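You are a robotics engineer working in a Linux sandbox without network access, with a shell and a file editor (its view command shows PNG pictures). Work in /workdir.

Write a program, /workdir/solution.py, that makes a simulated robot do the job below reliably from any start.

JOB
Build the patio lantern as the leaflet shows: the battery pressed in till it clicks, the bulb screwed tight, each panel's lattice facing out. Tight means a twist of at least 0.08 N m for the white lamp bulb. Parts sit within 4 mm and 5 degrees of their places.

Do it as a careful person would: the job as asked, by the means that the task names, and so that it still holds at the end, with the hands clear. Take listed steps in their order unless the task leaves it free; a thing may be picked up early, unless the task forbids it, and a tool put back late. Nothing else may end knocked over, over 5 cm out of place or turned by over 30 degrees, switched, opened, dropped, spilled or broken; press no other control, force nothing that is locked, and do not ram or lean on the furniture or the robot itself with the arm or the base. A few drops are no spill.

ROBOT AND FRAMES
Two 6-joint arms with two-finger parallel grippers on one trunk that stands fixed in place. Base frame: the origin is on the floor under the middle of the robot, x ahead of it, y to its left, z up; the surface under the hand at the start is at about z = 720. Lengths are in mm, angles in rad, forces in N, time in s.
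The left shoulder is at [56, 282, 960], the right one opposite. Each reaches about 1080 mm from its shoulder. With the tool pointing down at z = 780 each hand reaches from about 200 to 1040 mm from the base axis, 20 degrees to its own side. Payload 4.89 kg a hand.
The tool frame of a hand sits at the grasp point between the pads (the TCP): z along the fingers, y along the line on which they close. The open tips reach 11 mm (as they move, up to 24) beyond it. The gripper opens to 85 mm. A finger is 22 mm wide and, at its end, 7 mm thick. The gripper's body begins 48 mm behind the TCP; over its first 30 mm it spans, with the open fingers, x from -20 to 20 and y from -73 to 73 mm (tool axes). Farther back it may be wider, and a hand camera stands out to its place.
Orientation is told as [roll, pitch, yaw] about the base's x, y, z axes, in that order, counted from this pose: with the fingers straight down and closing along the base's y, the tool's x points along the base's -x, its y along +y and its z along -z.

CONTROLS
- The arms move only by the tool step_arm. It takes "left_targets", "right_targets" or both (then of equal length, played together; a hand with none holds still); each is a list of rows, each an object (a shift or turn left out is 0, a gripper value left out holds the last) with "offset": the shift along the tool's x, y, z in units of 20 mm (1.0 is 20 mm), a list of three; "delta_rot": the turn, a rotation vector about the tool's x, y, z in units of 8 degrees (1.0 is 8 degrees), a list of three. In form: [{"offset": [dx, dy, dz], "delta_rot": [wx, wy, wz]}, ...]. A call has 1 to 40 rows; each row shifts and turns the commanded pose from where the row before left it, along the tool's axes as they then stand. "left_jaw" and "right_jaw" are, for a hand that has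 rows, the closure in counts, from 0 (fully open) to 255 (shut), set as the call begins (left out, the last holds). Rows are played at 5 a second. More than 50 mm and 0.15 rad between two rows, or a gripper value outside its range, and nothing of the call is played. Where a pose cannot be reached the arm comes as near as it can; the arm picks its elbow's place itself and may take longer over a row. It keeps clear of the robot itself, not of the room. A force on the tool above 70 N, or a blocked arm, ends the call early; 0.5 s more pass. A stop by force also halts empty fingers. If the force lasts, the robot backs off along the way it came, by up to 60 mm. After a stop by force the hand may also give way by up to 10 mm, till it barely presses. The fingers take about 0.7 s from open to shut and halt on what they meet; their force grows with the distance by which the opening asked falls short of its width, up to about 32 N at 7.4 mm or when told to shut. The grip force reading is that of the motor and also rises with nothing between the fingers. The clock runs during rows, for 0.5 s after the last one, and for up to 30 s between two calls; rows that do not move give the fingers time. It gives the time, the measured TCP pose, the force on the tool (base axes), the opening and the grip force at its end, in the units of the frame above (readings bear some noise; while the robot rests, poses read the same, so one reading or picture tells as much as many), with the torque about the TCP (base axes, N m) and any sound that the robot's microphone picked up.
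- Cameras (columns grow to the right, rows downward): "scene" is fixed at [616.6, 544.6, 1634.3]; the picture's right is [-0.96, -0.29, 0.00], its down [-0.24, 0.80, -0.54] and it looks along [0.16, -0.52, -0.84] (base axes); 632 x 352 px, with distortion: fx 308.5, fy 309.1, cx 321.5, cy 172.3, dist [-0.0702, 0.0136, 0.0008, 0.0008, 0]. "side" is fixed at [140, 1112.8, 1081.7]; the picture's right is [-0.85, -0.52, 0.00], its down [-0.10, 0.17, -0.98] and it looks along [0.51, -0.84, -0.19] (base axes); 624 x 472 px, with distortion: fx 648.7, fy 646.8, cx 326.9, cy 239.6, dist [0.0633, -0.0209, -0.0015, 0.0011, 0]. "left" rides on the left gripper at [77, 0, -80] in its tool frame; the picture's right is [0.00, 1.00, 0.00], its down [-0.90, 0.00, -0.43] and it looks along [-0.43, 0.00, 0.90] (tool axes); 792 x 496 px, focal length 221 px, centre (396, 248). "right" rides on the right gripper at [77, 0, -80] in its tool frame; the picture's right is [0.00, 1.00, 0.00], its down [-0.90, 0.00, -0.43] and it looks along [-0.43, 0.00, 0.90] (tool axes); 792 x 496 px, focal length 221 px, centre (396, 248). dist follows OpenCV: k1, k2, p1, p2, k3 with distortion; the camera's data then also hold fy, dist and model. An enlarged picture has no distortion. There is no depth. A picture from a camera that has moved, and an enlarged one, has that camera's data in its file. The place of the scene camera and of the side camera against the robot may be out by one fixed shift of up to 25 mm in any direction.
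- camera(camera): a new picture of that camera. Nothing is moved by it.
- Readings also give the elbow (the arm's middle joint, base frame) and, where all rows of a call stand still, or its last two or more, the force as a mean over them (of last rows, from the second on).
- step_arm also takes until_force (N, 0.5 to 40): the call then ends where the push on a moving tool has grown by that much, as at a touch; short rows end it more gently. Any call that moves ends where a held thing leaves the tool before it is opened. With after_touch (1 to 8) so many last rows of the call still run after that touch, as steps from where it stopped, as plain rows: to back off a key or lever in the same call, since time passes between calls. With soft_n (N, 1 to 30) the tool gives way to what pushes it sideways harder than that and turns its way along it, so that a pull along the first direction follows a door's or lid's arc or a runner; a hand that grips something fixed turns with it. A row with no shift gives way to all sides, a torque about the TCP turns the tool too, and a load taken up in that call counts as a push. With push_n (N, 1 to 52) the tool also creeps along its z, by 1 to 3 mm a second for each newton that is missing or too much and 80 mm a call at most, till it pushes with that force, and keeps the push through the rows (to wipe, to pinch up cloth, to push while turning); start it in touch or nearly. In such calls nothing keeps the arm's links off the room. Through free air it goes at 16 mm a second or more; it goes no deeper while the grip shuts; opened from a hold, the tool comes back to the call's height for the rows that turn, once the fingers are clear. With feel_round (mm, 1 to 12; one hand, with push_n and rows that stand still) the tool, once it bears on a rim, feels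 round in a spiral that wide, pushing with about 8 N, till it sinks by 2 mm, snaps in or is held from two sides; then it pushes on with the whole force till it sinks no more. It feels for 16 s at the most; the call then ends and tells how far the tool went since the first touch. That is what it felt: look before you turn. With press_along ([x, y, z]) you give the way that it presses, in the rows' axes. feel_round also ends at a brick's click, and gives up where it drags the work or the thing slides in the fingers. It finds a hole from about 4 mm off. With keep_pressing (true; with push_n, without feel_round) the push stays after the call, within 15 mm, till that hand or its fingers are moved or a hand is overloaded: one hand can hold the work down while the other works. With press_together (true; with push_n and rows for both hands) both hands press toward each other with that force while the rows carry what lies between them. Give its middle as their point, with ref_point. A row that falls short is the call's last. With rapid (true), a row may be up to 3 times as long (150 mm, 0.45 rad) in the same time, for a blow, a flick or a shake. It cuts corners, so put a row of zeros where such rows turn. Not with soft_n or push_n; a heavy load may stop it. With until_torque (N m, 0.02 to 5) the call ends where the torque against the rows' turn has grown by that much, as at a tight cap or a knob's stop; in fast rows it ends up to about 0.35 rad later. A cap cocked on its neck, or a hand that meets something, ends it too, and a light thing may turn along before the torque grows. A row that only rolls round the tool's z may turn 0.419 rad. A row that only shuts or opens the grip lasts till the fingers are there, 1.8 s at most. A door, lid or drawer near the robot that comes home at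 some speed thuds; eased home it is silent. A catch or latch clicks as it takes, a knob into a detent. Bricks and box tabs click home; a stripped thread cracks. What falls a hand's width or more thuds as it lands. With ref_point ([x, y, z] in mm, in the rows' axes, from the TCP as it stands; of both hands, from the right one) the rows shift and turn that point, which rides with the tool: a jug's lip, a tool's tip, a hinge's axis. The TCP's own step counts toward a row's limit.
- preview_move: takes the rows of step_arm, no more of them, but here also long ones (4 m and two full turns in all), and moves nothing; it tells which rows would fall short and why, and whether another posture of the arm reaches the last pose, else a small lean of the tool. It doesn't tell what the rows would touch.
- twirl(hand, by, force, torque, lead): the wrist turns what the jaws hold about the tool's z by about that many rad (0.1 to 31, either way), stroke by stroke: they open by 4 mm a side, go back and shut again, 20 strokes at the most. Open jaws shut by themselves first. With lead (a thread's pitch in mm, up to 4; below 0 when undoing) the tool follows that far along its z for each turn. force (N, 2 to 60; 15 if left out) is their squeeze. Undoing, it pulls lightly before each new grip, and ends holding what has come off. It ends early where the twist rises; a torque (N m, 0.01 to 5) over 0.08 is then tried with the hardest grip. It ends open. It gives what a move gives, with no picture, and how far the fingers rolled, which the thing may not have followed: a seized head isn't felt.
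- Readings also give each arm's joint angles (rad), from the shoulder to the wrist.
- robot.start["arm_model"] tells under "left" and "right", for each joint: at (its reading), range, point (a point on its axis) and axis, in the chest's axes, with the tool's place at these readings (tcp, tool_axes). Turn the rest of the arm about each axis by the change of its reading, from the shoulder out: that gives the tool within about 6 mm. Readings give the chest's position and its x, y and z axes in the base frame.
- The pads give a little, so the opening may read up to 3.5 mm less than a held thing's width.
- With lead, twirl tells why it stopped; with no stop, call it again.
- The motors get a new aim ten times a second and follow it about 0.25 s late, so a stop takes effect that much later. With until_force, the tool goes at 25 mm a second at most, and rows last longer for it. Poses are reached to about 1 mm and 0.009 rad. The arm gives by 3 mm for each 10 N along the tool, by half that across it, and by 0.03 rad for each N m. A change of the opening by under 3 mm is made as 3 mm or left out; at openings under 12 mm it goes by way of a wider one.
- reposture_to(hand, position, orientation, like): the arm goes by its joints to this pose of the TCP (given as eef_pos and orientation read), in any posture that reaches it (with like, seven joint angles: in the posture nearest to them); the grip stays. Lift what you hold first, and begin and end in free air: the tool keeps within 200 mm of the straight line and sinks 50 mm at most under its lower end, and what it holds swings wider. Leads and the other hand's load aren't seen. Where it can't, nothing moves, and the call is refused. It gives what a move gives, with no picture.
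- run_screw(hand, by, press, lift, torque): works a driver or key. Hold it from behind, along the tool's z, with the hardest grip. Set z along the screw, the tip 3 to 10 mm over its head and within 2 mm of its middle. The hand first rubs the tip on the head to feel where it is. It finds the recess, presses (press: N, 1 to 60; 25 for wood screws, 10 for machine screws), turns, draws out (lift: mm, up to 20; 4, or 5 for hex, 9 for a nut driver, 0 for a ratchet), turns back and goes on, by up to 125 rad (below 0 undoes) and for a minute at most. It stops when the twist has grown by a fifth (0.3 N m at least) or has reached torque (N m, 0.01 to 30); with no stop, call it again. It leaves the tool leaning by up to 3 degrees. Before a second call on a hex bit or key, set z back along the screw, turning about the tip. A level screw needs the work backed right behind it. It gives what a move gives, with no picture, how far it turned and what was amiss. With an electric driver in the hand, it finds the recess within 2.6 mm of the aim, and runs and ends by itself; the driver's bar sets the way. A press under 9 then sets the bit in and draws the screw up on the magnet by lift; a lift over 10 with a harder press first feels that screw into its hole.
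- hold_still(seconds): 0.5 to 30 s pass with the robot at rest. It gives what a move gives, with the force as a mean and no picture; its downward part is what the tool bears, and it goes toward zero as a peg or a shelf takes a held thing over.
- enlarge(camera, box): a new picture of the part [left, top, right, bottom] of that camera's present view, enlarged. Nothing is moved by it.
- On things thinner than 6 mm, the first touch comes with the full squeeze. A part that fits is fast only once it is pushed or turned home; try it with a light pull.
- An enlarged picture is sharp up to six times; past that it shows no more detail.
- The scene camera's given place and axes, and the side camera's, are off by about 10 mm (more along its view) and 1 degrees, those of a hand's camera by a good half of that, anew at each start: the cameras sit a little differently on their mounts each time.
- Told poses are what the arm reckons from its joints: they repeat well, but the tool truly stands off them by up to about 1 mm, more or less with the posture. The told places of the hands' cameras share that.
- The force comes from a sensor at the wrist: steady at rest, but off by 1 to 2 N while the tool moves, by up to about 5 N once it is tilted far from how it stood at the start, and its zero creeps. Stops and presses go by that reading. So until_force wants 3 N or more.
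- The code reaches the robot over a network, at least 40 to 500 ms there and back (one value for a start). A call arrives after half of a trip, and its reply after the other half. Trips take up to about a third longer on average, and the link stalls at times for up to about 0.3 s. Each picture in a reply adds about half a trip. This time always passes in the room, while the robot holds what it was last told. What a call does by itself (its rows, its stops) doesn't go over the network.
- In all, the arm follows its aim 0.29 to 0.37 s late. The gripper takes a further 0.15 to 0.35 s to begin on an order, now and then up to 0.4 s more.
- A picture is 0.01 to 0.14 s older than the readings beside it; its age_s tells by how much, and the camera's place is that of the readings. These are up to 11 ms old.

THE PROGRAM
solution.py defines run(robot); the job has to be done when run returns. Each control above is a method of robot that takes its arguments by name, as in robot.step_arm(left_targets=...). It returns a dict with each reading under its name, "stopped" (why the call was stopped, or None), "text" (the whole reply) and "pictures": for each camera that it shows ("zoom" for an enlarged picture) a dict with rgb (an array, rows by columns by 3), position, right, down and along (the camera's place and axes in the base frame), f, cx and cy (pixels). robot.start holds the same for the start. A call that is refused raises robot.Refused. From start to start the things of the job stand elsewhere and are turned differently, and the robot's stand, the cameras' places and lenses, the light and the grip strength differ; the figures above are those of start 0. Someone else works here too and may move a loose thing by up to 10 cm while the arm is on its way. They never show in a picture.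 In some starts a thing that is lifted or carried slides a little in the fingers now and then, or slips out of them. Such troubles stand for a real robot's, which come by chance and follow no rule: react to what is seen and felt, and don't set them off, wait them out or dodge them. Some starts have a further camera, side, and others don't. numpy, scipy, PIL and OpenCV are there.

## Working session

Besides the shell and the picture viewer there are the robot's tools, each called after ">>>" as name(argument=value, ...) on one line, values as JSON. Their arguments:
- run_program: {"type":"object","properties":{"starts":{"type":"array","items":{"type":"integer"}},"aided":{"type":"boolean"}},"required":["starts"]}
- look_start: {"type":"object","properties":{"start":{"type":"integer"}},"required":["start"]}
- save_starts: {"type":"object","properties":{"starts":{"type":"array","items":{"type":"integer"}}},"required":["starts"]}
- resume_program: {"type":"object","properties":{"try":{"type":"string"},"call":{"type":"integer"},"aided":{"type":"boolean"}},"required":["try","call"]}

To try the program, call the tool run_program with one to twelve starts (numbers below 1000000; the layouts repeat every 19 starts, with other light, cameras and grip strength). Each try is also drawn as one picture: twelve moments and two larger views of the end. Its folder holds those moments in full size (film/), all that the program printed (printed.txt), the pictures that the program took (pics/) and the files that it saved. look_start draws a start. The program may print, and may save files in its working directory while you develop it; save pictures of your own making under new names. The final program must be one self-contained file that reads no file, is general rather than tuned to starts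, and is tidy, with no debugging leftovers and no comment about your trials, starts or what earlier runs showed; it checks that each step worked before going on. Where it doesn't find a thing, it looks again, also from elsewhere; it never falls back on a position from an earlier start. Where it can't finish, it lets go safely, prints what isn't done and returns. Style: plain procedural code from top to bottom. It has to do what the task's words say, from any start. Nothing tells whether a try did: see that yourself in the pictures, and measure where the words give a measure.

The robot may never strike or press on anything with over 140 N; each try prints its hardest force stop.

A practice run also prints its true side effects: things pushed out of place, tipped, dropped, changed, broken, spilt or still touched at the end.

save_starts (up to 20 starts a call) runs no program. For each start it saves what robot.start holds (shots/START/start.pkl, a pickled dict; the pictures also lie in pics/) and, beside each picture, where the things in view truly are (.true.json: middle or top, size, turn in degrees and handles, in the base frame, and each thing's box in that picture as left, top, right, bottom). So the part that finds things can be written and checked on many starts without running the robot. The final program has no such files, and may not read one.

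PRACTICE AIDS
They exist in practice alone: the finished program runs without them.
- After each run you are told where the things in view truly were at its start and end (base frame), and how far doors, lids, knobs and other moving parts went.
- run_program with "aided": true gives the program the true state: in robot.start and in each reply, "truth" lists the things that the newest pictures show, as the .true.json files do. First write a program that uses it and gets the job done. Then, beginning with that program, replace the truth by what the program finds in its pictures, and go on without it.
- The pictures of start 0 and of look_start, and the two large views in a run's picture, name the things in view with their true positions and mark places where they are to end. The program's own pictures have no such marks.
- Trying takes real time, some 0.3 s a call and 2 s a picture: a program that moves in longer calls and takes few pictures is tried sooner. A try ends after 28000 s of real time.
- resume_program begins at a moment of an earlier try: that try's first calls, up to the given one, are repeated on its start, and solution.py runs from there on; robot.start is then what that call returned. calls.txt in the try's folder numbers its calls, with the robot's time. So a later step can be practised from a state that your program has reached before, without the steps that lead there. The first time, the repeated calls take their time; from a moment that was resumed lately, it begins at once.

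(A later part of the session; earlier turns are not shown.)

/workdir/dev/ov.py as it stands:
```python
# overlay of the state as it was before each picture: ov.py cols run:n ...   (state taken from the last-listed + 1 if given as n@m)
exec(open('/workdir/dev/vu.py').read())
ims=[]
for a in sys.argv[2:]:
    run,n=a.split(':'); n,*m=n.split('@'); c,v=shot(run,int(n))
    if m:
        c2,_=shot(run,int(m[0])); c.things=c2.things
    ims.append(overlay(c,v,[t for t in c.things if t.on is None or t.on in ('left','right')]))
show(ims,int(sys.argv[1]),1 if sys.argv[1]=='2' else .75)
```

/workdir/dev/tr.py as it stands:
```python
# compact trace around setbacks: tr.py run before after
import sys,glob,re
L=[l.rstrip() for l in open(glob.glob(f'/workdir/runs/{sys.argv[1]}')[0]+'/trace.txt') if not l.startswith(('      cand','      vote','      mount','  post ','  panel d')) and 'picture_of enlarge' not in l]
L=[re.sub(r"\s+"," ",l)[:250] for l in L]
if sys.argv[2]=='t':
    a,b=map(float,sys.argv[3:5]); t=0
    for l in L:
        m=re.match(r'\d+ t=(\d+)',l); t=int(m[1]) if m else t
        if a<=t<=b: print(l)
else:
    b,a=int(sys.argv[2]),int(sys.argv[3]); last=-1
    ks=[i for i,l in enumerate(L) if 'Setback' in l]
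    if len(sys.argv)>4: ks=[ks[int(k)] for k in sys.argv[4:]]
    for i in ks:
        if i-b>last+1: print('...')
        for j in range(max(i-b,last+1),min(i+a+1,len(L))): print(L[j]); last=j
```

>>> run_program(starts=[0,1,2,4,5,6,7,8,9,10,11,12], aided=true)

```text
start 0: the program ran to its end; ended at 943 s after 439 calls; force stops 0; side effects: none; picture: runs/017_start0/film.png
truly, at the start (base frame, mm): lantern base middle [859.0, 39.0, 743.0], turned -154.0 degrees; grooved post middle [924.0, -146.0, 808.0], turned -98.0 degrees; grooved post middle [915.0, -208.0, 808.0], turned -98.0 degrees; grooved post middle [906.0, -269.0, 808.0], turned -98.0 degrees; grooved post middle [897.0, -330.0, 808.0], turned -98.0 degrees; lattice panel middle [929.0, 429.0, 797.0], turned -21.0 degrees; lattice panel middle [908.0, 373.0, 797.0], turned -21.0 degrees; lattice panel middle [886.0, 316.0, 797.0], turned -21.0 degrees; lattice panel middle [865.0, 260.0, 797.0], turned -21.0 degrees; lantern roof middle [689.0, -293.0, 748.0], turned 5.0 degrees; green battery pack middle [652.0, 397.0, 731.0], turned 61.0 degrees; white lamp bulb middle [627.0, 47.0, 738.0], turned -59.0 degrees; post holder middle [910.0, -238.0, 737.0], turned -8.0 degrees; panel holder middle [898.0, 348.0, 734.0], turned -21.0 degrees
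truly, at the end (base frame, mm): lantern base middle [800.0, 53.0, 743.0], turned -151.0 degrees; grooved post middle [879.0, 30.0, 812.0], turned -151.0 degrees; grooved post middle [823.0, 132.0, 812.0], turned -151.0 degrees; grooved post middle [778.0, -26.0, 812.0], turned -151.0 degrees; grooved post middle [721.0, 76.0, 812.0], turned -61.0 degrees; lattice panel middle [749.0, 24.0, 819.0], turned -61.0 degrees; lattice panel middle [772.0, 104.0, 819.0], turned -151.0 degrees; lattice panel middle [829.0, 3.0, 819.0], turned 30.0 degrees; lattice panel middle [851.0, 82.0, 819.0], turned 119.0 degrees; lantern roof middle [709.0, -294.0, 748.0], turned 37.0 degrees; green battery pack middle [785.0, 81.0, 752.0], turned 29.0 degrees; white lamp bulb middle [806.0, 42.0, 793.0], turned -7.0 degrees; post holder middle [910.0, -238.0, 737.0], turned -8.0 degrees
Setback: the roof could not be lined up.
Setback: the base is not where it was.
Setback: the right hand was stopped on its way.
Setback: the right hand was stopped on its way.
Setback: the right hand was stopped on its way.
Setback: the right hand was stopped on its way.
Setback: the right hand was stopped on its way.
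Setback: the right hand was stopped on its way.
Setback: the right hand was stopped on its way.
Setback: the right hand was stopped on its way.
Setback: the right hand was stopped on its way.
Setback: the roof slipped out of the fingers.
Not fitted: roof.

start 1: the program ran to its end; ended at 853 s after 404 calls; force stops 0; side effects: none; picture: runs/017_start1/film.png
truly, at the start (base frame, mm): lantern base middle [711.0, 26.0, 743.0], turned 26.0 degrees; grooved post middle [888.0, -105.0, 808.0], turned -85.0 degrees; grooved post middle [894.0, -166.0, 808.0], turned -85.0 degrees; grooved post middle [899.0, -228.0, 808.0], turned -85.0 degrees; grooved post middle [905.0, -290.0, 808.0], turned -85.0 degrees; lattice panel middle [912.0, 309.0, 797.0], turned 0.0 degrees; lattice panel middle [912.0, 249.0, 797.0], turned 0.0 degrees; lattice panel middle [911.0, 189.0, 797.0], turned 0.0 degrees; lattice panel middle [911.0, 129.0, 797.0], turned 0.0 degrees; lantern roof middle [707.0, -349.0, 748.0], turned 106.0 degrees; green battery pack middle [661.0, 282.0, 731.0], turned -152.0 degrees; white lamp bulb middle [767.0, 482.0, 738.0], turned 110.0 degrees; post holder middle [897.0, -197.0, 737.0], turned 5.0 degrees
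truly, at the end (base frame, mm): lantern base middle [711.0, 26.0, 743.0], turned 26.0 degrees; grooved post middle [788.0, -1.0, 812.0], turned -154.0 degrees; grooved post middle [738.0, 103.0, 812.0], turned -155.0 degrees; grooved post middle [684.0, -52.0, 812.0], turned 26.0 degrees; grooved post middle [634.0, 53.0, 812.0], turned -64.0 degrees; lattice panel middle [659.0, 0.0, 819.0], turned -64.0 degrees; lattice panel middle [686.0, 78.0, 820.0], turned -154.0 degrees; lattice panel middle [736.0, -27.0, 819.0], turned 26.0 degrees; lattice panel middle [764.0, 51.0, 819.0], turned 116.0 degrees; lantern roof middle [711.0, 25.0, 907.0], turned 116.0 degrees; green battery pack middle [725.0, -3.0, 752.0], turned 25.0 degrees; white lamp bulb middle [706.0, 37.0, 793.0], turned 81.0 degrees
Setback: the base did not keep still.
The lantern is built.

start 2: the program ran to its end; ended at 947 s after 444 calls; force stops 0; side effects: none; picture: runs/017_start2/film.png
truly, at the start (base frame, mm): lantern base middle [770.0, 17.0, 743.0], turned -91.0 degrees; grooved post middle [926.0, -168.0, 808.0], turned -83.0 degrees; grooved post middle [934.0, -230.0, 808.0], turned -83.0 degrees; grooved post middle [942.0, -291.0, 808.0], turned -83.0 degrees; grooved post middle [950.0, -353.0, 808.0], turned -83.0 degrees; lattice panel middle [908.0, 364.0, 797.0], turned -21.0 degrees; lattice panel middle [886.0, 308.0, 797.0], turned -21.0 degrees; lattice panel middle [864.0, 252.0, 797.0], turned -21.0 degrees; lattice panel middle [842.0, 196.0, 797.0], turned -21.0 degrees; lantern roof middle [742.0, -308.0, 748.0], turned -60.0 degrees; green battery pack middle [626.0, -42.0, 731.0], turned -123.0 degrees; white lamp bulb middle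 [928.0, 35.0, 738.0], turned -106.0 degrees; panel holder middle [877.0, 284.0, 734.0], turned -21.0 degrees
truly, at the end (base frame, mm): lantern base middle [757.0, 30.0, 743.0], turned -94.0 degrees; grooved post middle [819.0, 84.0, 812.0], turned -94.0 degrees; grooved post middle [812.0, -32.0, 812.0], turned -94.0 degrees; grooved post middle [703.0, 92.0, 812.0], turned -5.0 degrees; grooved post middle [696.0, -24.0, 812.0], turned -94.0 degrees; lattice panel middle [698.0, 33.0, 819.0], turned -93.0 degrees; lattice panel middle [754.0, -28.0, 819.0], turned -4.0 degrees; lattice panel middle [762.0, 87.0, 819.0], turned 176.0 degrees; lattice panel middle [815.0, 25.0, 819.0], turned 86.0 degrees; lantern roof middle [757.0, 30.0, 907.0], turned -94.0 degrees; green battery pack middle [725.0, 32.0, 752.0], turned -94.0 degrees; white lamp bulb middle [769.0, 29.0, 793.0], turned 48.0 degrees
Setback: the battery slipped out of the fingers.
The lantern is built.

start 4: the program ran to its end; ended at 968 s after 398 calls; force stops 0; side effects: none; picture: runs/017_start4/film.png
truly, at the start (base frame, mm): lantern base middle [738.0, -57.0, 743.0], turned -50.0 degrees; grooved post middle [854.0, -225.0, 808.0], turned -96.0 degrees; grooved post middle [847.0, -286.0, 808.0], turned -96.0 degrees; grooved post middle [840.0, -348.0, 808.0], turned -96.0 degrees; grooved post middle [833.0, -410.0, 808.0], turned -96.0 degrees; lattice panel middle [764.0, 353.0, 797.0], turned -22.0 degrees; lattice panel middle [741.0, 297.0, 797.0], turned -22.0 degrees; lattice panel middle [719.0, 242.0, 797.0], turned -22.0 degrees; lattice panel middle [696.0, 186.0, 797.0], turned -22.0 degrees; lantern roof middle [666.0, -390.0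, 748.0], turned -28.0 degrees; green battery pack middle [561.0, 281.0, 731.0], turned -29.0 degrees; white lamp bulb middle [683.0, 104.0, 738.0], turned 72.0 degrees; panel holder middle [731.0, 273.0, 734.0], turned -22.0 degrees
truly, at the end (base frame, mm): lantern base middle [710.0, -46.0, 743.0], turned -46.0 degrees; grooved post middle [792.0, -46.0, 812.0], turned -136.0 degrees; grooved post middle [712.0, 37.0, 812.0], turned -136.0 degrees; grooved post middle [710.0, -128.0, 812.0], turned -136.0 degrees; grooved post middle [629.0, -44.0, 812.0], turned -46.0 degrees; lattice panel middle [669.0, -86.0, 819.0], turned -46.0 degrees; lattice panel middle [670.0, -4.0, 819.0], turned -135.0 degrees; lattice panel middle [750.0, -87.0, 819.0], turned 44.0 degrees; lattice panel middle [752.0, -5.0, 819.0], turned 134.0 degrees; lantern roof middle [710.0, -46.0, 907.0], turned 44.0 degrees; green battery pack middle [687.0, -68.0, 752.0], turned 134.0 degrees; white lamp bulb middle [719.0, -37.0, 793.0], turned 48.0 degrees
The lantern is built.

start 5: the program ran to its end; ended at 1056 s after 419 calls; force stops 0; side effects: none; picture: runs/017_start5/film.png
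truly, at the start (base frame, mm): lantern base middle [679.0, -66.0, 743.0], turned -81.0 degrees; grooved post middle [893.0, -254.0, 808.0], turned -79.0 degrees; grooved post middle [905.0, -314.0, 808.0], turned -79.0 degrees; grooved post middle [917.0, -375.0, 808.0], turned -79.0 degrees; grooved post middle [929.0, -436.0, 808.0], turned -79.0 degrees; lattice panel middle [695.0, 296.0, 797.0], turned 23.0 degrees; lattice panel middle [719.0, 240.0, 797.0], turned 23.0 degrees; lattice panel middle [742.0, 185.0, 797.0], turned 23.0 degrees; lattice panel middle [765.0, 130.0, 797.0], turned 23.0 degrees; lantern roof middle [712.0, -454.0, 748.0], turned 81.0 degrees; green battery pack middle [935.0, 193.0, 731.0], turned 35.0 degrees; white lamp bulb middle [890.0, -135.0, 738.0], turned -132.0 degrees; panel holder middle [729.0, 216.0, 734.0], turned 23.0 degrees; post holder middle [911.0, -345.0, 737.0], turned 11.0 degrees
truly, at the end (base frame, mm): lantern base middle [679.0, -67.0, 743.0], turned -82.0 degrees; grooved post middle [745.0, -116.0, 812.0], turned 8.0 degrees; grooved post middle [728.0, 0.0, 812.0], turned 8.0 degrees; grooved post middle [630.0, -133.0, 812.0], turned 8.0 degrees; grooved post middle [614.0, -17.0, 812.0], turned -82.0 degrees; lattice panel middle [622.0, -74.0, 819.0], turned -81.0 degrees; lattice panel middle [672.0, -9.0, 819.0], turned -172.0 degrees; lattice panel middle [688.0, -125.0, 819.0], turned 8.0 degrees; lattice panel middle [737.0, -57.0, 819.0], turned 98.0 degrees; lantern roof middle [680.0, -66.0, 907.0], turned 98.0 degrees; green battery pack middle [648.0, -71.0, 752.0], turned 97.0 degrees; white lamp bulb middle [691.0, -65.0, 793.0], turned 115.0 degrees
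The lantern is built.

start 6: the program ran to its end; ended at 911 s after 414 calls; force stops 0; side effects: none; picture: runs/017_start6/film.png
truly, at the start (base frame, mm): lantern base middle [735.0, 74.0, 743.0], turned -171.0 degrees; grooved post middle [840.0, -83.0, 808.0], turned -67.0 degrees; grooved post middle [864.0, -140.0, 808.0], turned -67.0 degrees; grooved post middle [889.0, -197.0, 808.0], turned -67.0 degrees; grooved post middle [913.0, -254.0, 808.0], turned -67.0 degrees; lattice panel middle [815.0, 436.0, 797.0], turned 10.0 degrees; lattice panel middle [825.0, 377.0, 797.0], turned 10.0 degrees; lattice panel middle [836.0, 318.0, 797.0], turned 10.0 degrees; lattice panel middle [847.0, 259.0, 797.0], turned 10.0 degrees; lantern roof middle [679.0, -215.0, 748.0], turned -94.0 degrees; green battery pack middle [636.0, 481.0, 731.0], turned 43.0 degrees; white lamp bulb middle [585.0, 248.0, 738.0], turned 14.0 degrees; panel holder middle [830.0, 352.0, 734.0], turned 10.0 degrees; post holder middle [877.0, -169.0, 737.0], turned 23.0 degrees
truly, at the end (base frame, mm): lantern base middle [735.0, 74.0, 743.0], turned -172.0 degrees; grooved post middle [801.0, 25.0, 812.0], turned 8.0 degrees; grooved post middle [785.0, 140.0, 812.0], turned 8.0 degrees; grooved post middle [686.0, 9.0, 812.0], turned 8.0 degrees; grooved post middle [670.0, 124.0, 812.0], turned -82.0 degrees; lattice panel middle [678.0, 67.0, 819.0], turned -82.0 degrees; lattice panel middle [728.0, 132.0, 819.0], turned -172.0 degrees; lattice panel middle [744.0, 17.0, 819.0], turned 8.0 degrees; lattice panel middle [793.0, 82.0, 819.0], turned 98.0 degrees; lantern roof middle [735.0, 74.0, 907.0], turned -82.0 degrees; green battery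 pack middle [731.0, 106.0, 752.0], turned 8.0 degrees; white lamp bulb middle [737.0, 63.0, 793.0], turned 102.0 degrees
Setback: the base did not keep still.
Setback: the base did not keep still.
The lantern is built.

start 7: the program ran to its end; ended at 201 s after 74 calls; force stops 0; side effects: none; picture: runs/017_start7/film.png
truly, at the start (base frame, mm): lantern base middle [799.0, 32.0, 743.0], turned 75.0 degrees; grooved post middle [793.0, -128.0, 808.0], turned -89.0 degrees; grooved post middle [795.0, -190.0, 808.0], turned -89.0 degrees; grooved post middle [796.0, -252.0, 808.0], turned -89.0 degrees; grooved post middle [798.0, -314.0, 808.0], turned -89.0 degrees; lattice panel middle [727.0, 389.0, 797.0], turned 15.0 degrees; lattice panel middle [743.0, 331.0, 797.0], turned 15.0 degrees; lattice panel middle [758.0, 273.0, 797.0], turned 15.0 degrees; lattice panel middle [774.0, 215.0, 797.0], turned 15.0 degrees; lantern roof middle [636.0, -300.0, 748.0], turned -103.0 degrees; green battery pack middle [579.0, 300.0, 731.0], turned -33.0 degrees; white lamp bulb middle [582.0, 420.0, 738.0], turned 61.0 degrees; post holder middle [796.0, -221.0, 737.0], turned 1.0 degrees; panel holder middle [749.0, 306.0, 734.0], turned 15.0 degrees
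truly, at the end (base frame, mm): lantern base middle [799.0, 32.0, 743.0], turned 75.0 degrees; grooved post middle [793.0, -128.0, 808.0], turned -89.0 degrees; grooved post middle [795.0, -190.0, 808.0], turned -89.0 degrees; grooved post middle [796.0, -252.0, 808.0], turned -89.0 degrees; grooved post middle [798.0, -314.0, 808.0], turned -89.0 degrees; lattice panel middle [727.0, 389.0, 797.0], turned 15.0 degrees; lattice panel middle [743.0, 331.0, 797.0], turned 15.0 degrees; lattice panel middle [758.0, 273.0, 797.0], turned 15.0 degrees; lattice panel middle [774.0, 215.0, 797.0], turned 15.0 degrees; lantern roof middle [636.0, -300.0, 748.0], turned -103.0 degrees; green battery pack middle [579.0, 300.0, 731.0], turned -33.0 degrees; white lamp bulb middle [582.0, 420.0, 738.0], turned 61.0 degrees
Setback: there is no place for the base from which the lantern can be built.
Setback: there is no place for the base from which the lantern can be built.
Setback: there is no place for the base from which the lantern can be built.
Setback: there is no place for the base from which the lantern can be built.
Setback: there is no place for the base from which the lantern can be built.
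Setback: there is no place for the base from which the lantern can be built.
Setback: there is no place for the base from which the lantern can be built.
Setback: there is no place for the base from which the lantern can be built.
Setback: there is no place for the base from which the lantern can be built.
Setback: there is no place for the base from which the lantern can be built.
Not fitted: battery, bulb, post, post, post, post, panel, panel, panel, panel, roof.

start 8: the program ran to its end; ended at 992 s after 432 calls; force stops 0; side effects: none; picture: runs/017_start8/film.png
truly, at the start (base frame, mm): lantern base middle [832.0, -62.0, 743.0], turned 81.0 degrees; grooved post middle [815.0, -276.0, 808.0], turned -69.0 degrees; grooved post middle [837.0, -334.0, 808.0], turned -69.0 degrees; grooved post middle [859.0, -392.0, 808.0], turned -69.0 degrees; grooved post middle [881.0, -450.0, 808.0], turned -69.0 degrees; lattice panel middle [805.0, 303.0, 797.0], turned -7.0 degrees; lattice panel middle [797.0, 244.0, 797.0], turned -7.0 degrees; lattice panel middle [789.0, 184.0, 797.0], turned -7.0 degrees; lattice panel middle [781.0, 125.0, 797.0], turned -7.0 degrees; lantern roof middle [638.0, -329.0, 748.0], turned -103.0 degrees; green battery pack middle [611.0, 243.0, 731.0], turned 144.0 degrees; white lamp bulb middle [633.0, 133.0, 738.0], turned 54.0 degrees; panel holder middle [794.0, 218.0, 734.0], turned -7.0 degrees
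truly, at the end (base frame, mm): lantern base middle [729.0, -47.0, 743.0], turned 88.0 degrees; grooved post middle [789.0, 9.0, 812.0], turned -2.0 degrees; grooved post middle [784.0, -107.0, 812.0], turned -2.0 degrees; grooved post middle [673.0, 14.0, 812.0], turned -2.0 degrees; grooved post middle [668.0, -102.0, 812.0], turned -92.0 degrees; lattice panel middle [670.0, -44.0, 819.0], turned -92.0 degrees; lattice panel middle [726.0, -104.0, 819.0], turned -2.0 degrees; lattice panel middle [731.0, 12.0, 819.0], turned 178.0 degrees; lattice panel middle [786.0, -49.0, 819.0], turned 88.0 degrees; lantern roof middle [729.0, -47.0, 907.0], turned -92.0 degrees; green battery pack middle [761.0, -48.0, 752.0], turned -92.0 degrees; white lamp bulb middle [717.0, -46.0, 793.0], turned 57.0 degrees
Setback: the post holder is not where it was.
Setback: the post slipped out of the fingers.
Setback: the roof slipped out of the fingers.
The lantern is built.

start 9: the program ran to its end; ended at 1043 s after 448 calls; force stops 0; side effects: none; picture: runs/017_start9/film.png
truly, at the start (base frame, mm): lantern base middle [918.0, -27.0, 743.0], turned 161.0 degrees; grooved post middle [874.0, -212.0, 808.0], turned -69.0 degrees; grooved post middle [897.0, -270.0, 808.0], turned -69.0 degrees; grooved post middle [919.0, -328.0, 808.0], turned -69.0 degrees; grooved post middle [941.0, -386.0, 808.0], turned -69.0 degrees; lattice panel middle [864.0, 385.0, 797.0], turned 8.0 degrees; lattice panel middle [872.0, 326.0, 797.0], turned 8.0 degrees; lattice panel middle [880.0, 266.0, 797.0], turned 8.0 degrees; lattice panel middle [888.0, 207.0, 797.0], turned 8.0 degrees; lantern roof middle [687.0, -89.0, 748.0], turned 113.0 degrees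; green battery pack middle [660.0, 106.0, 731.0], turned -19.0 degrees; white lamp bulb middle [672.0, 332.0, 738.0], turned 118.0 degrees; panel holder middle [876.0, 300.0, 734.0], turned 8.0 degrees
truly, at the end (base frame, mm): lantern base middle [762.0, 55.0, 743.0], turned 137.0 degrees; grooved post middle [844.0, 57.0, 812.0], turned 47.0 degrees; grooved post middle [765.0, -27.0, 812.0], turned 47.0 degrees; grooved post middle [760.0, 136.0, 812.0], turned 47.0 degrees; grooved post middle [681.0, 51.0, 812.0], turned -43.0 degrees; lattice panel middle [720.0, 94.0, 819.0], turned -133.0 degrees; lattice panel middle [724.0, 12.0, 819.0], turned -43.0 degrees; lattice panel middle [802.0, 96.0, 819.0], turned 137.0 degrees; lattice panel middle [805.0, 15.0, 819.0], turned 47.0 degrees; lantern roof middle [763.0, 53.0, 907.0], turned 137.0 degrees; green battery pack middle [784.0, 78.0, 752.0], turned -43.0 degrees; white lamp bulb middle [754.0, 46.0, 793.0], turned 112.0 degrees
Setback: the base is not where it was.
The lantern is built.

start 10: the program ran to its end; ended at 1028 s after 407 calls; force stops 0; side effects: none; picture: runs/017_start10/film.png
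truly, at the start (base frame, mm): lantern base middle [844.0, -37.0, 743.0], turned 56.0 degrees; grooved post middle [859.0, -238.0, 808.0], turned -67.0 degrees; grooved post middle [883.0, -295.0, 808.0], turned -67.0 degrees; grooved post middle [908.0, -352.0, 808.0], turned -67.0 degrees; grooved post middle [932.0, -409.0, 808.0], turned -67.0 degrees; lattice panel middle [832.0, 313.0, 797.0], turned -6.0 degrees; lattice panel middle [826.0, 254.0, 797.0], turned -6.0 degrees; lattice panel middle [820.0, 194.0, 797.0], turned -6.0 degrees; lattice panel middle [814.0, 134.0, 797.0], turned -6.0 degrees; lantern roof middle [695.0, -288.0, 748.0], turned -84.0 degrees; green battery pack middle [629.0, 82.0, 731.0], turned 124.0 degrees; white lamp bulb middle [630.0, -27.0, 738.0], turned -99.0 degrees; panel holder middle [823.0, 228.0, 734.0], turned -6.0 degrees; post holder middle [896.0, -323.0, 737.0], turned 23.0 degrees
truly, at the end (base frame, mm): lantern base middle [695.0, -37.0, 743.0], turned 39.0 degrees; grooved post middle [776.0, -46.0, 812.0], turned 39.0 degrees; grooved post middle [703.0, 45.0, 812.0], turned 39.0 degrees; grooved post middle [687.0, -119.0, 812.0], turned 38.0 degrees; grooved post middle [613.0, -29.0, 812.0], turned -51.0 degrees; lattice panel middle [650.0, -73.0, 819.0], turned -51.0 degrees; lattice panel middle [658.0, 9.0, 819.0], turned -141.0 degrees; lattice panel middle [732.0, -82.0, 819.0], turned 40.0 degrees; lattice panel middle [740.0, -1.0, 819.0], turned 129.0 degrees; lantern roof middle [694.0, -38.0, 907.0], turned -51.0 degrees; green battery pack middle [715.0, -62.0, 752.0], turned -141.0 degrees; white lamp bulb middle [687.0, -28.0, 793.0], turned 39.0 degrees
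The lantern is built.

start 11: the program ran to its end; ended at 1003 s after 419 calls; force stops 0; side effects: none; picture: runs/017_start11/film.png
truly, at the start (base frame, mm): lantern base middle [745.0, 39.0, 743.0], turned 169.0 degrees; grooved post middle [719.0, -167.0, 808.0], turned -73.0 degrees; grooved post middle [738.0, -226.0, 808.0], turned -73.0 degrees; grooved post middle [756.0, -285.0, 808.0], turned -73.0 degrees; grooved post middle [775.0, -344.0, 808.0], turned -73.0 degrees; lattice panel middle [729.0, 375.0, 797.0], turned -14.0 degrees; lattice panel middle [714.0, 317.0, 797.0], turned -14.0 degrees; lattice panel middle [700.0, 259.0, 797.0], turned -14.0 degrees; lattice panel middle [686.0, 201.0, 797.0], turned -14.0 degrees; lantern roof middle [569.0, -266.0, 748.0], turned 87.0 degrees; green battery pack middle [548.0, 427.0, 731.0], turned 4.0 degrees; white lamp bulb middle [456.0, 314.0, 738.0], turned 44.0 degrees; panel holder middle [708.0, 292.0, 734.0], turned -14.0 degrees; post holder middle [747.0, -255.0, 737.0], turned 17.0 degrees; leaflet middle [966.0, 89.0, 853.0], turned -91.0 degrees
truly, at the end (base frame, mm): lantern base middle [717.0, 27.0, 743.0], turned 167.0 degrees; grooved post middle [786.0, 71.0, 812.0], turned -13.0 degrees; grooved post middle [760.0, -42.0, 812.0], turned -13.0 degrees; grooved post middle [673.0, 97.0, 812.0], turned -13.0 degrees; grooved post middle [647.0, -17.0, 812.0], turned -103.0 degrees; lattice panel middle [660.0, 39.0, 820.0], turned -103.0 degrees; lattice panel middle [704.0, -30.0, 819.0], turned -12.0 degrees; lattice panel middle [729.0, 84.0, 819.0], turned 167.0 degrees; lattice panel middle [773.0, 14.0, 819.0], turned 77.0 degrees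; lantern roof middle [717.0, 26.0, 907.0], turned 77.0 degrees; green battery pack middle [724.0, 58.0, 752.0], turned 167.0 degrees; white lamp bulb middle [714.0, 15.0, 793.0], turned 51.0 degrees
Setback: the fingers missed the battery.
The lantern is built.

start 12: the program ran to its end; ended at 862 s after 381 calls; force stops 0; side effects: none; picture: runs/017_start12/film.png
truly, at the start (base frame, mm): lantern base middle [750.0, -47.0, 743.0], turned -83.0 degrees; grooved post middle [829.0, -249.0, 808.0], turned -112.0 degrees; grooved post middle [805.0, -307.0, 808.0], turned -112.0 degrees; grooved post middle [782.0, -364.0, 808.0], turned -112.0 degrees; grooved post middle [759.0, -422.0, 808.0], turned -112.0 degrees; lattice panel middle [761.0, 295.0, 797.0], turned 11.0 degrees; lattice panel middle [772.0, 236.0, 797.0], turned 11.0 degrees; lattice panel middle [783.0, 177.0, 797.0], turned 11.0 degrees; lattice panel middle [794.0, 118.0, 797.0], turned 11.0 degrees; lantern roof middle [602.0, -253.0, 748.0], turned 99.0 degrees; green battery pack middle [609.0, 115.0, 731.0], turned -67.0 degrees; white lamp bulb middle [565.0, 285.0, 738.0], turned -143.0 degrees; panel holder middle [777.0, 211.0, 734.0], turned 11.0 degrees; post holder middle [794.0, -335.0, 737.0], turned -22.0 degrees
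truly, at the end (base frame, mm): lantern base middle [749.0, -48.0, 743.0], turned -83.0 degrees; grooved post middle [813.0, -99.0, 812.0], turned -173.0 degrees; grooved post middle [800.0, 16.0, 812.0], turned -173.0 degrees; grooved post middle [698.0, -113.0, 812.0], turned -173.0 degrees; grooved post middle [684.0, 2.0, 812.0], turned -83.0 degrees; lattice panel middle [691.0, -56.0, 820.0], turned -83.0 degrees; lattice panel middle [742.0, 9.0, 819.0], turned -173.0 degrees; lattice panel middle [755.0, -106.0, 819.0], turned 7.0 degrees; lattice panel middle [807.0, -42.0, 819.0], turned 97.0 degrees; lantern roof middle [750.0, -49.0, 907.0], turned 97.0 degrees; green battery pack middle [717.0, -52.0, 752.0], turned 96.0 degrees; white lamp bulb middle [761.0, -47.0, 793.0], turned 37.0 degrees
The lantern is built.
```

```bash
cd /workdir; python3 dev/tr.py 017_start0 32 12 0 | cut -c1-230; python3 dev/tr.py 017_start0 3 3 2 3 11| cut -c1-330
```

```text
...
 fit [358, 359] panel 1.00 d=[-0.2 0.4 -0.1] yaw=-0.1 tilt=0.0/0
 fit [358, 359] base 0.94 d=[-0.2 -0.5 0.5] yaw=-0.0 tilt=0.1/0
360 t=806 l take_hand/park/travel 1 [749.8 22.6 940.2] F [ 0. 0.7 -1.2] o 26.0
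361 t=812 l take_hand/park/travel 22 [ 468. 538.1 1079.7] F [0.8 1.2 0.3] o 26.0
362 t=813 l travel/settle/glide 2 [ 470.5 541. 1079.7] F [ 1. 0.8 -0.2] o 26.0
363 t=819 r pick_up/reach_for/travel 26 {'right_jaw': 111} [ 691.1 -295.8 935.8] F [ 0.9 0.5 -1. ] o 48.1
364 t=824 r pick_up/reach_for/travel 5 {'until_force': 15} [ 691.1 -295.8 827.7] F [ 0.7 -0.6 -1.1] o 48.1
365 t=825 r travel/settle/glide 2 [ 690.9 -294.7 827.7] F [ 0.6 0. -1.1] o 48.1
 fit [366] roof 1.00 d=[0.3 0.4 0.1] yaw=-0.4 tilt=0.0/0
367 t=827 r reach_for/go/glide 2 [ 689.4 -293.2 813.3] F [ 1.3 -0.5 -0.3] o 48.1
368 t=829 r install/pick_up/glide 7 {'until_force': 8} [ 689.6 -293.2 778.5] F [ 0.1 0.8 -0.1] o 48.1
369 t=830 r pick_up/close_on/set_jaws 2 {'right_jaw': 255} [ 689.5 -293.2 778.5] F [0.8 0. 1.2] o 23.9
370 t=833 r pick_up/go/glide 7 [ 689.2 -293.1 828.1] F [ 0.4 0.4 -3.4] o 23.9 HELD roof d=[-0.1 -0.4 -0.3] tilt=0/0
371 t=834 r insert/carry/travel 4 [ 689. -293. 972.6] F [ 0.6 0.2 -4.3] o 23.9 HELD roof d=[-0.3 -0.8 0.3] tilt=0/0
372 t=837 r insert/carry/travel 12 [799.7 52.7 969.6] F [ 0.8 -0.2 -2.2] o 23.9 HELD roof d=[ 0.8 -0.8 0.1] tilt=0/0
373 t=841 l insert/post_watcher/travel 14 [ 829.4 391.2 1131.6] F [0.3 0.5 0.8] o 26.0
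374 t=842 l travel/settle/glide 2 [ 829.7 391.5 1130.1] F [ 0.2 -0.3 1. ] o 26.0
 fit [375, 376] roof 0.97 d=[-0.1 0.4 -0.5] yaw=0.2 tilt=0.2/0
 fit [375, 376] base 0.97 d=[-0.4 -1.1 0.4] yaw=-0.1 tilt=0.1/0
377 t=844 r insert/line_up/glide 4 {'until_force': 5} [799. 52. 954.6] F [ 0.6 0.5 -1.6] o 23.9 HELD roof d=[ 0.1 -0.1 -0. ] tilt=0/0
 fit [378, 379] roof 0.80 d=[ 1.8 -1.3 -3.3] yaw=-0.2 tilt=0.3/0
 fit [378, 379] base 0.77 d=[3.8 2.9 0.4] yaw=0.7 tilt=0.0/0
380 t=847 r insert/line_up/glide 3 {'until_force': 5} [801.9 57. 957.6] F [ 1. -0.2 -2.6] o 23.9 HELD roof d=[ 0.3 1.7 -3.5] tilt=0/0
 fit [381, 382] roof 0.95 d=[-0.3 0.2 0.2] yaw=-0.2 tilt=0.2/0
 fit [381, 382] base 0.74 d=[7.4 3.8 0.6] yaw=0.5 tilt=0.0/0
383 t=849 r insert/line_up/glide 3 {'until_force': 5} [808.1 56.6 954.4] F [ 0.2 0.2 -2.6] o 23.9 HELD roof d=[-0.1 0.1 0. ] tilt=0/0
 fit [384, 385] roof 0.96 d=[ 0.2 -0.2 -0.3] yaw=-0.3 tilt=0.3/0
 fit [384, 385] base 0.60 d=[12. 7.7 0.7] yaw=0.4 tilt=0.0/0
386 t=851 r insert/line_up/glide 3 {'until_force': 5} [811.8 61.3 955.3] F [ 0.8 -0.1 -2.8] o 23.9 HELD roof d=[ 0.2 -0.2 -0.4] tilt=1/0
 fit [387, 388] roof 0.84 d=[-0.2 0.4 -0.7] yaw=0.3 tilt=0.5/1
 fit [387, 388] base 0.59 d=[17.4 11.5 0.8] yaw=1.1 tilt=0.0/0
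389 t=853 r insert/line_up/glide 3 {'until_force': 5} [817.8 64. 955.1] F [ 1. -0.5 -3.1] o 23.9 HELD roof d=[ 0.3 -0. -0.9] tilt=0/0
>>> Setback: the roof could not be lined up.
390 t=854 r get_clear 2 [817.1 64.1 990.9] F [ 0.8 0.1 -2.4] o 23.9 HELD roof d=[-0.3 -0.5 -1. ] tilt=0/0
391 t=855 r insert/carry/travel 2 [817.5 64.4 970.4] F [ 1.2 0.1 -3. ] o 23.9 HELD roof d=[-0.4 -0.8 -0.5] tilt=0/0
 fit [392, 393] roof 0.93 d=[-0.3 0.6 -0.9] yaw=0.4 tilt=0.4/0
 fit [392, 393] base 0.58 d=[22.6 14. 1.2] yaw=1.5 tilt=0.0/0
394 t=858 r insert/line_up/glide 5 {'until_force': 5} [822.6 67. 956. ] F [ 0.5 0.5 -2.3] o 23.9 HELD roof d=[ 0.7 -0. -0.4] tilt=0/0
 fit [395, 396] roof 0.64 d=[ 0.7 0.4 -2. ] yaw=0.3 tilt=3.2/0
 fit [395, 396] base 0.51 d=[26.3 17.7 1.3] yaw=2.2 tilt=0.0/0
397 t=860 r insert/line_up/glide 2 {'until_force': 5} [824.7 69.5 957.2] F [ 0.5 0.4 -3. ] o 23.9 HELD roof d=[ 0. -0.4 -2.9] tilt=3/0
 fit [398, 399] roof 0.97 d=[ 0.1 0.5 -0.6] yaw=0.4 tilt=3.4/3
 fit [398, 399] base 0.48 d=[24.3 14.9 1.3] yaw=2.0 tilt=0.0/0
400 t=862 r insert/line_up/glide 2 {'until_force': 5} [824.8 67.9 955.5] F [ 2. 0.4 -2.8] o 23.9 HELD roof d=[ 0.6 0.3 -0.5] tilt=0/0
 fit [401, 402] roof 0.59 d=[ 0.2 -0.2 -3.4] yaw=-0.1 tilt=3.6/0
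...
 bulb d=[ 351.2 -366.8 0. ] yaw=-0.0 tilt=0.0/0
410 t=890 r set_down/carry/travel 11 [728.2 29.5 985.3] F [ 1.3 -0.3 -2.7] o 23.9 HELD roof d=[-0.6 0.7 -2.5] tilt=4/0
411 t=893 r set_down/carry/travel 7 {'until_force': 15} [728.6 29.3 944. ] F [0.6 0.8 0.6] o 23.9 HELD roof d=[-1.5 -0.3 -3.5] tilt=8/1 ["stopped in row 2 (right hand): the force on the tool changed by as much as was asked; the commanded pose now lie
>>> Setback: the right hand was stopped on its way.
412 t=894 r get_clear 2 [728.9 29. 978.6] F [ 1.5 0.7 -2.1] o 23.9 HELD roof d=[-1.7 -0.4 -3.9] tilt=8/0
413 t=895 r set_down/carry/travel 2 [728.2 28.8 972.4] F [ 0.5 0.7 -2.4] o 23.9 HELD roof d=[-1.6 0.9 -4.2] tilt=7/1
414 t=898 r set_down/carry/travel 7 {'until_force': 15} [727.9 29.1 940.9] F [-0.4 -0.2 2.6] o 24.4 HELD roof d=[-2.2 0. -5.6] tilt=8/1 ["stopped in row 2 (right hand): the force on the tool changed by as much as was asked; the commanded pose now lie
>>> Setback: the right hand was stopped on its way.
415 t=899 r get_clear 2 [728.1 28.5 974.4] F [ 0.8 0.6 -2.7] o 23.9 HELD roof d=[-1.7 0.2 -5.2] tilt=7/1
416 t=900 r set_down/carry/travel 2 [728.4 28.5 971.7] F [ 0.5 0.5 -1.8] o 23.9 HELD roof d=[-1.3 0.2 -5. ] tilt=7/2
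417 t=903 r set_down/carry/travel 7 {'until_force': 15} [728. 28.1 942.6] F [0. 0. 0.6] o 23.9 HELD roof d=[-2.1 -0.1 -5.9] tilt=9/0 ["stopped in row 2 (right hand): the force on the tool changed by as much as was asked; the commanded pose now lies o
...
437 t=939 l travel/settle/glide 2 [ 470. 539.9 1080. ] F [ 0.3 1. -0.4] o 26.0
438 t=940 r park/travel 2 [728.5 28.6 986.9] F [ 0.8 1.1 -3.5] o 23.9 HELD roof d=[-2.8 0.6 -6.4] tilt=14/2
439 t=943 r park/travel 23 [ 688.8 -336.8 1064. ] F [ 0.9 0. -1.1] o 0.0 HELD roof d=[ 16.2 16. 286. ] tilt=0/3 ['heard: thud, thud', 'stopped in row 13 (right hand): the held thing left the tool; the commanded pose is now the measured one']
>>> Setback: the roof slipped out of the fingers.
>>> Not fitted: roof.
```

```bash
cd /workdir && python3 dev/ov.py 2 017_start0:378 017_start0:379 017_start0:381 017_start0:382; python3 dev/tr.py 017_start0 14 8 1 | cut -c1-200
```

```text
...
>>> Setback: the roof could not be lined up.
390 t=854 r get_clear 2 [817.1 64.1 990.9] F [ 0.8 0.1 -2.4] o 23.9 HELD roof d=[-0.3 -0.5 -1. ] tilt=0/0
391 t=855 r insert/carry/travel 2 [817.5 64.4 970.4] F [ 1.2 0.1 -3. ] o 23.9 HELD roof d=[-0.4 -0.8 -0.5] tilt=0/0
 fit [392, 393] roof 0.93 d=[-0.3 0.6 -0.9] yaw=0.4 tilt=0.4/0
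 fit [392, 393] base 0.58 d=[22.6 14. 1.2] yaw=1.5 tilt=0.0/0
394 t=858 r insert/line_up/glide 5 {'until_force': 5} [822.6 67. 956. ] F [ 0.5 0.5 -2.3] o 23.9 HELD roof d=[ 0.7 -0. -0.4] tilt=0/0
 fit [395, 396] roof 0.64 d=[ 0.7 0.4 -2. ] yaw=0.3 tilt=3.2/0
 fit [395, 396] base 0.51 d=[26.3 17.7 1.3] yaw=2.2 tilt=0.0/0
397 t=860 r insert/line_up/glide 2 {'until_force': 5} [824.7 69.5 957.2] F [ 0.5 0.4 -3. ] o 23.9 HELD roof d=[ 0. -0.4 -2.9] tilt=3/0
 fit [398, 399] roof 0.97 d=[ 0.1 0.5 -0.6] yaw=0.4 tilt=3.4/3
 fit [398, 399] base 0.48 d=[24.3 14.9 1.3] yaw=2.0 tilt=0.0/0
400 t=862 r insert/line_up/glide 2 {'until_force': 5} [824.8 67.9 955.5] F [ 2. 0.4 -2.8] o 23.9 HELD roof d=[ 0.6 0.3 -0.5] tilt=0/0
 fit [401, 402] roof 0.59 d=[ 0.2 -0.2 -3.4] yaw=-0.1 tilt=3.6/0
 fit [401, 402] base 0.43 d=[27.6 19. 1.4] yaw=2.5 tilt=0.0/0
>>> Setback: the base is not where it was.
403 t=864 r get_clear 2 [823.9 67.8 991.6] F [ 0.7 0.3 -3.1] o 23.9 HELD roof d=[-0.4 0.4 -2.3] tilt=0/4
404 t=870 l find/man_lookout/travel 26 [ 619.5 200.4 1230.6] F [ 1.5 1.2 -0.9] o 26.0
405 t=873 r find/man_lookout/travel 14 [ 619.6 -199.4 1232. ] F [ 1.2 -0.2 -2.6] o 23.9 HELD roof d=[ 0.1 -0.2 -2.9] tilt=2/6
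406 t=874 r travel/settle/glide 2 [ 621.3 -200.1 1229.7] F [ 0.5 0.3 -1.8] o 23.9 HELD roof d=[-0.2 0.2 -2.2] tilt=2/6
left mount [-5. -2. 6.] [-0.11, -0.38, -0.37]
right mount [-3.4 0. 2. ] [-0.32, -0.35, -0.53]
 base d=[ 369.1 -378.9 0.5] yaw=-124.3 tilt=0.0/0
 leaflet d=[-0.9 0.7 -0.1] yaw=-0.7 tilt=30.0/0
```

View /workdir/tmp/m.png

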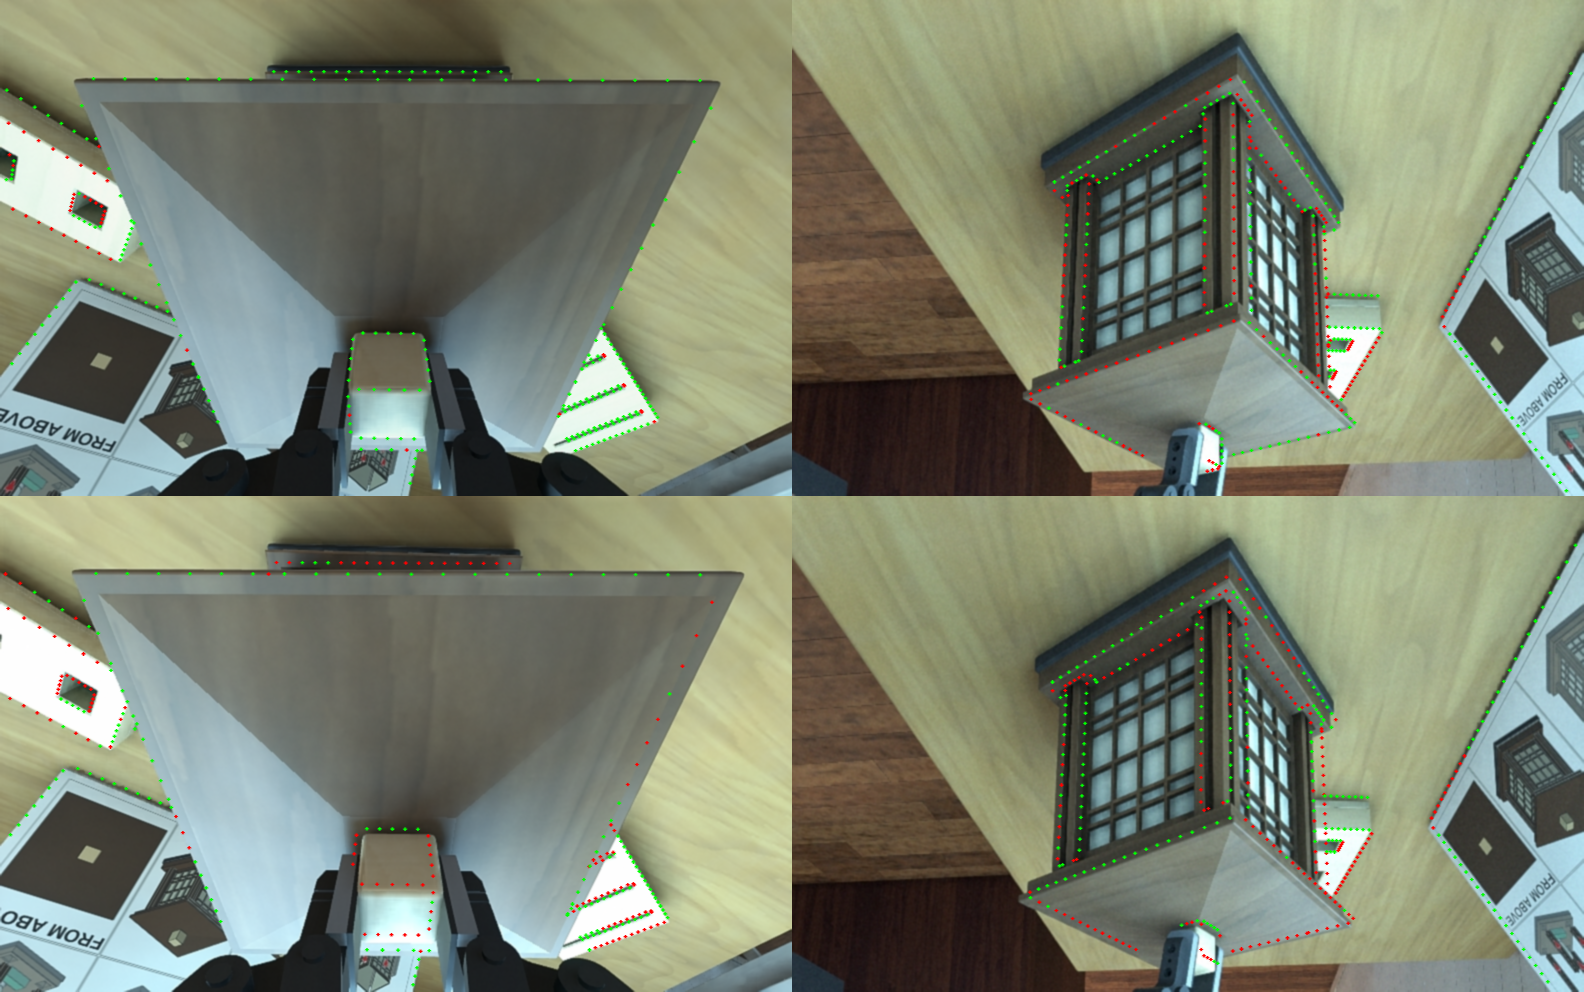

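```bash
cd /workdir && grep -n -A32 "^406 t=874" runs/017_start0/trace.txt | cut -c1-150 | head -24; python3 dev/ov.py 2 017_start0:407 017_start0:409
```

```text
664:406 t=874 r travel/settle/glide 2  [ 621.3 -200.1 1229.7] F [ 0.5  0.3 -1.8] o 23.9 HELD roof d=[-0.2  0.2 -2.2] tilt=2/6 
665-407 survey/find/picture_of enlarge {'camera': 'left', 'box': [117, 0, 677, 350]}
666-408 survey/find/picture_of enlarge {'camera': 'right', 'box': [130, 0, 688, 349]}
667-      cand 407 base 0.49 d=[311.2 136.9   0.5] yaw=-126.3 tilt=0.0/0
668-      cand 407 base 0.46 d=[276.  136.7   0.5] yaw=57.0 tilt=0.0/0
669-      cand 407 base 0.26 d=[362.6 136.4   0.5] yaw=-128.4 tilt=0.0/0
670-      cand 407 base 0.51 d=[381.1 127.7   0.5] yaw=-118.1 tilt=0.0/0
671-      cand 407 base 0.84 d=[-0.2 -1.2  0.5] yaw=0.3 tilt=0.0/0
672-      cand 407 base 0.45 d=[375.3 247.5   0.5] yaw=155.4 tilt=0.0/0
673-      cand 408 base 0.80 d=[ 404.2 -387.7    0.5] yaw=-118.2 tilt=0.0/0
674-      cand 408 base 0.97 d=[ 376.6 -379.3    0.5] yaw=-123.9 tilt=0.0/0
675-      cand 408 base 0.00 d=[314.  -85.    0.5] yaw=155.0 tilt=0.0/0
676-      cand 408 base 0.72 d=[ 330.2 -370.2    0.5] yaw=-129.3 tilt=0.0/0
677-      cand 408 base 0.00 d=[338.  -77.    0.5] yaw=155.0 tilt=0.0/0
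678-      cand 408 base 0.00 d=[290.  -93.    0.5] yaw=150.0 tilt=0.0/0
679-409 search/close_up/picture_of enlarge {'camera': 'right', 'box': [294, 282, 426, 365]}
680-      cand 409 base 0.89 d=[ 369.1 -378.9    0.5] yaw=-124.3 tilt=0.0/0
681-      vote 409 11 0
682-      vote 407 11 1.0
683-      vote 408 11 0
684-      vote 409 12 0
685-      vote 407 12 -1.0
686-      vote 408 12 0
687-      vote 409 13 0
```

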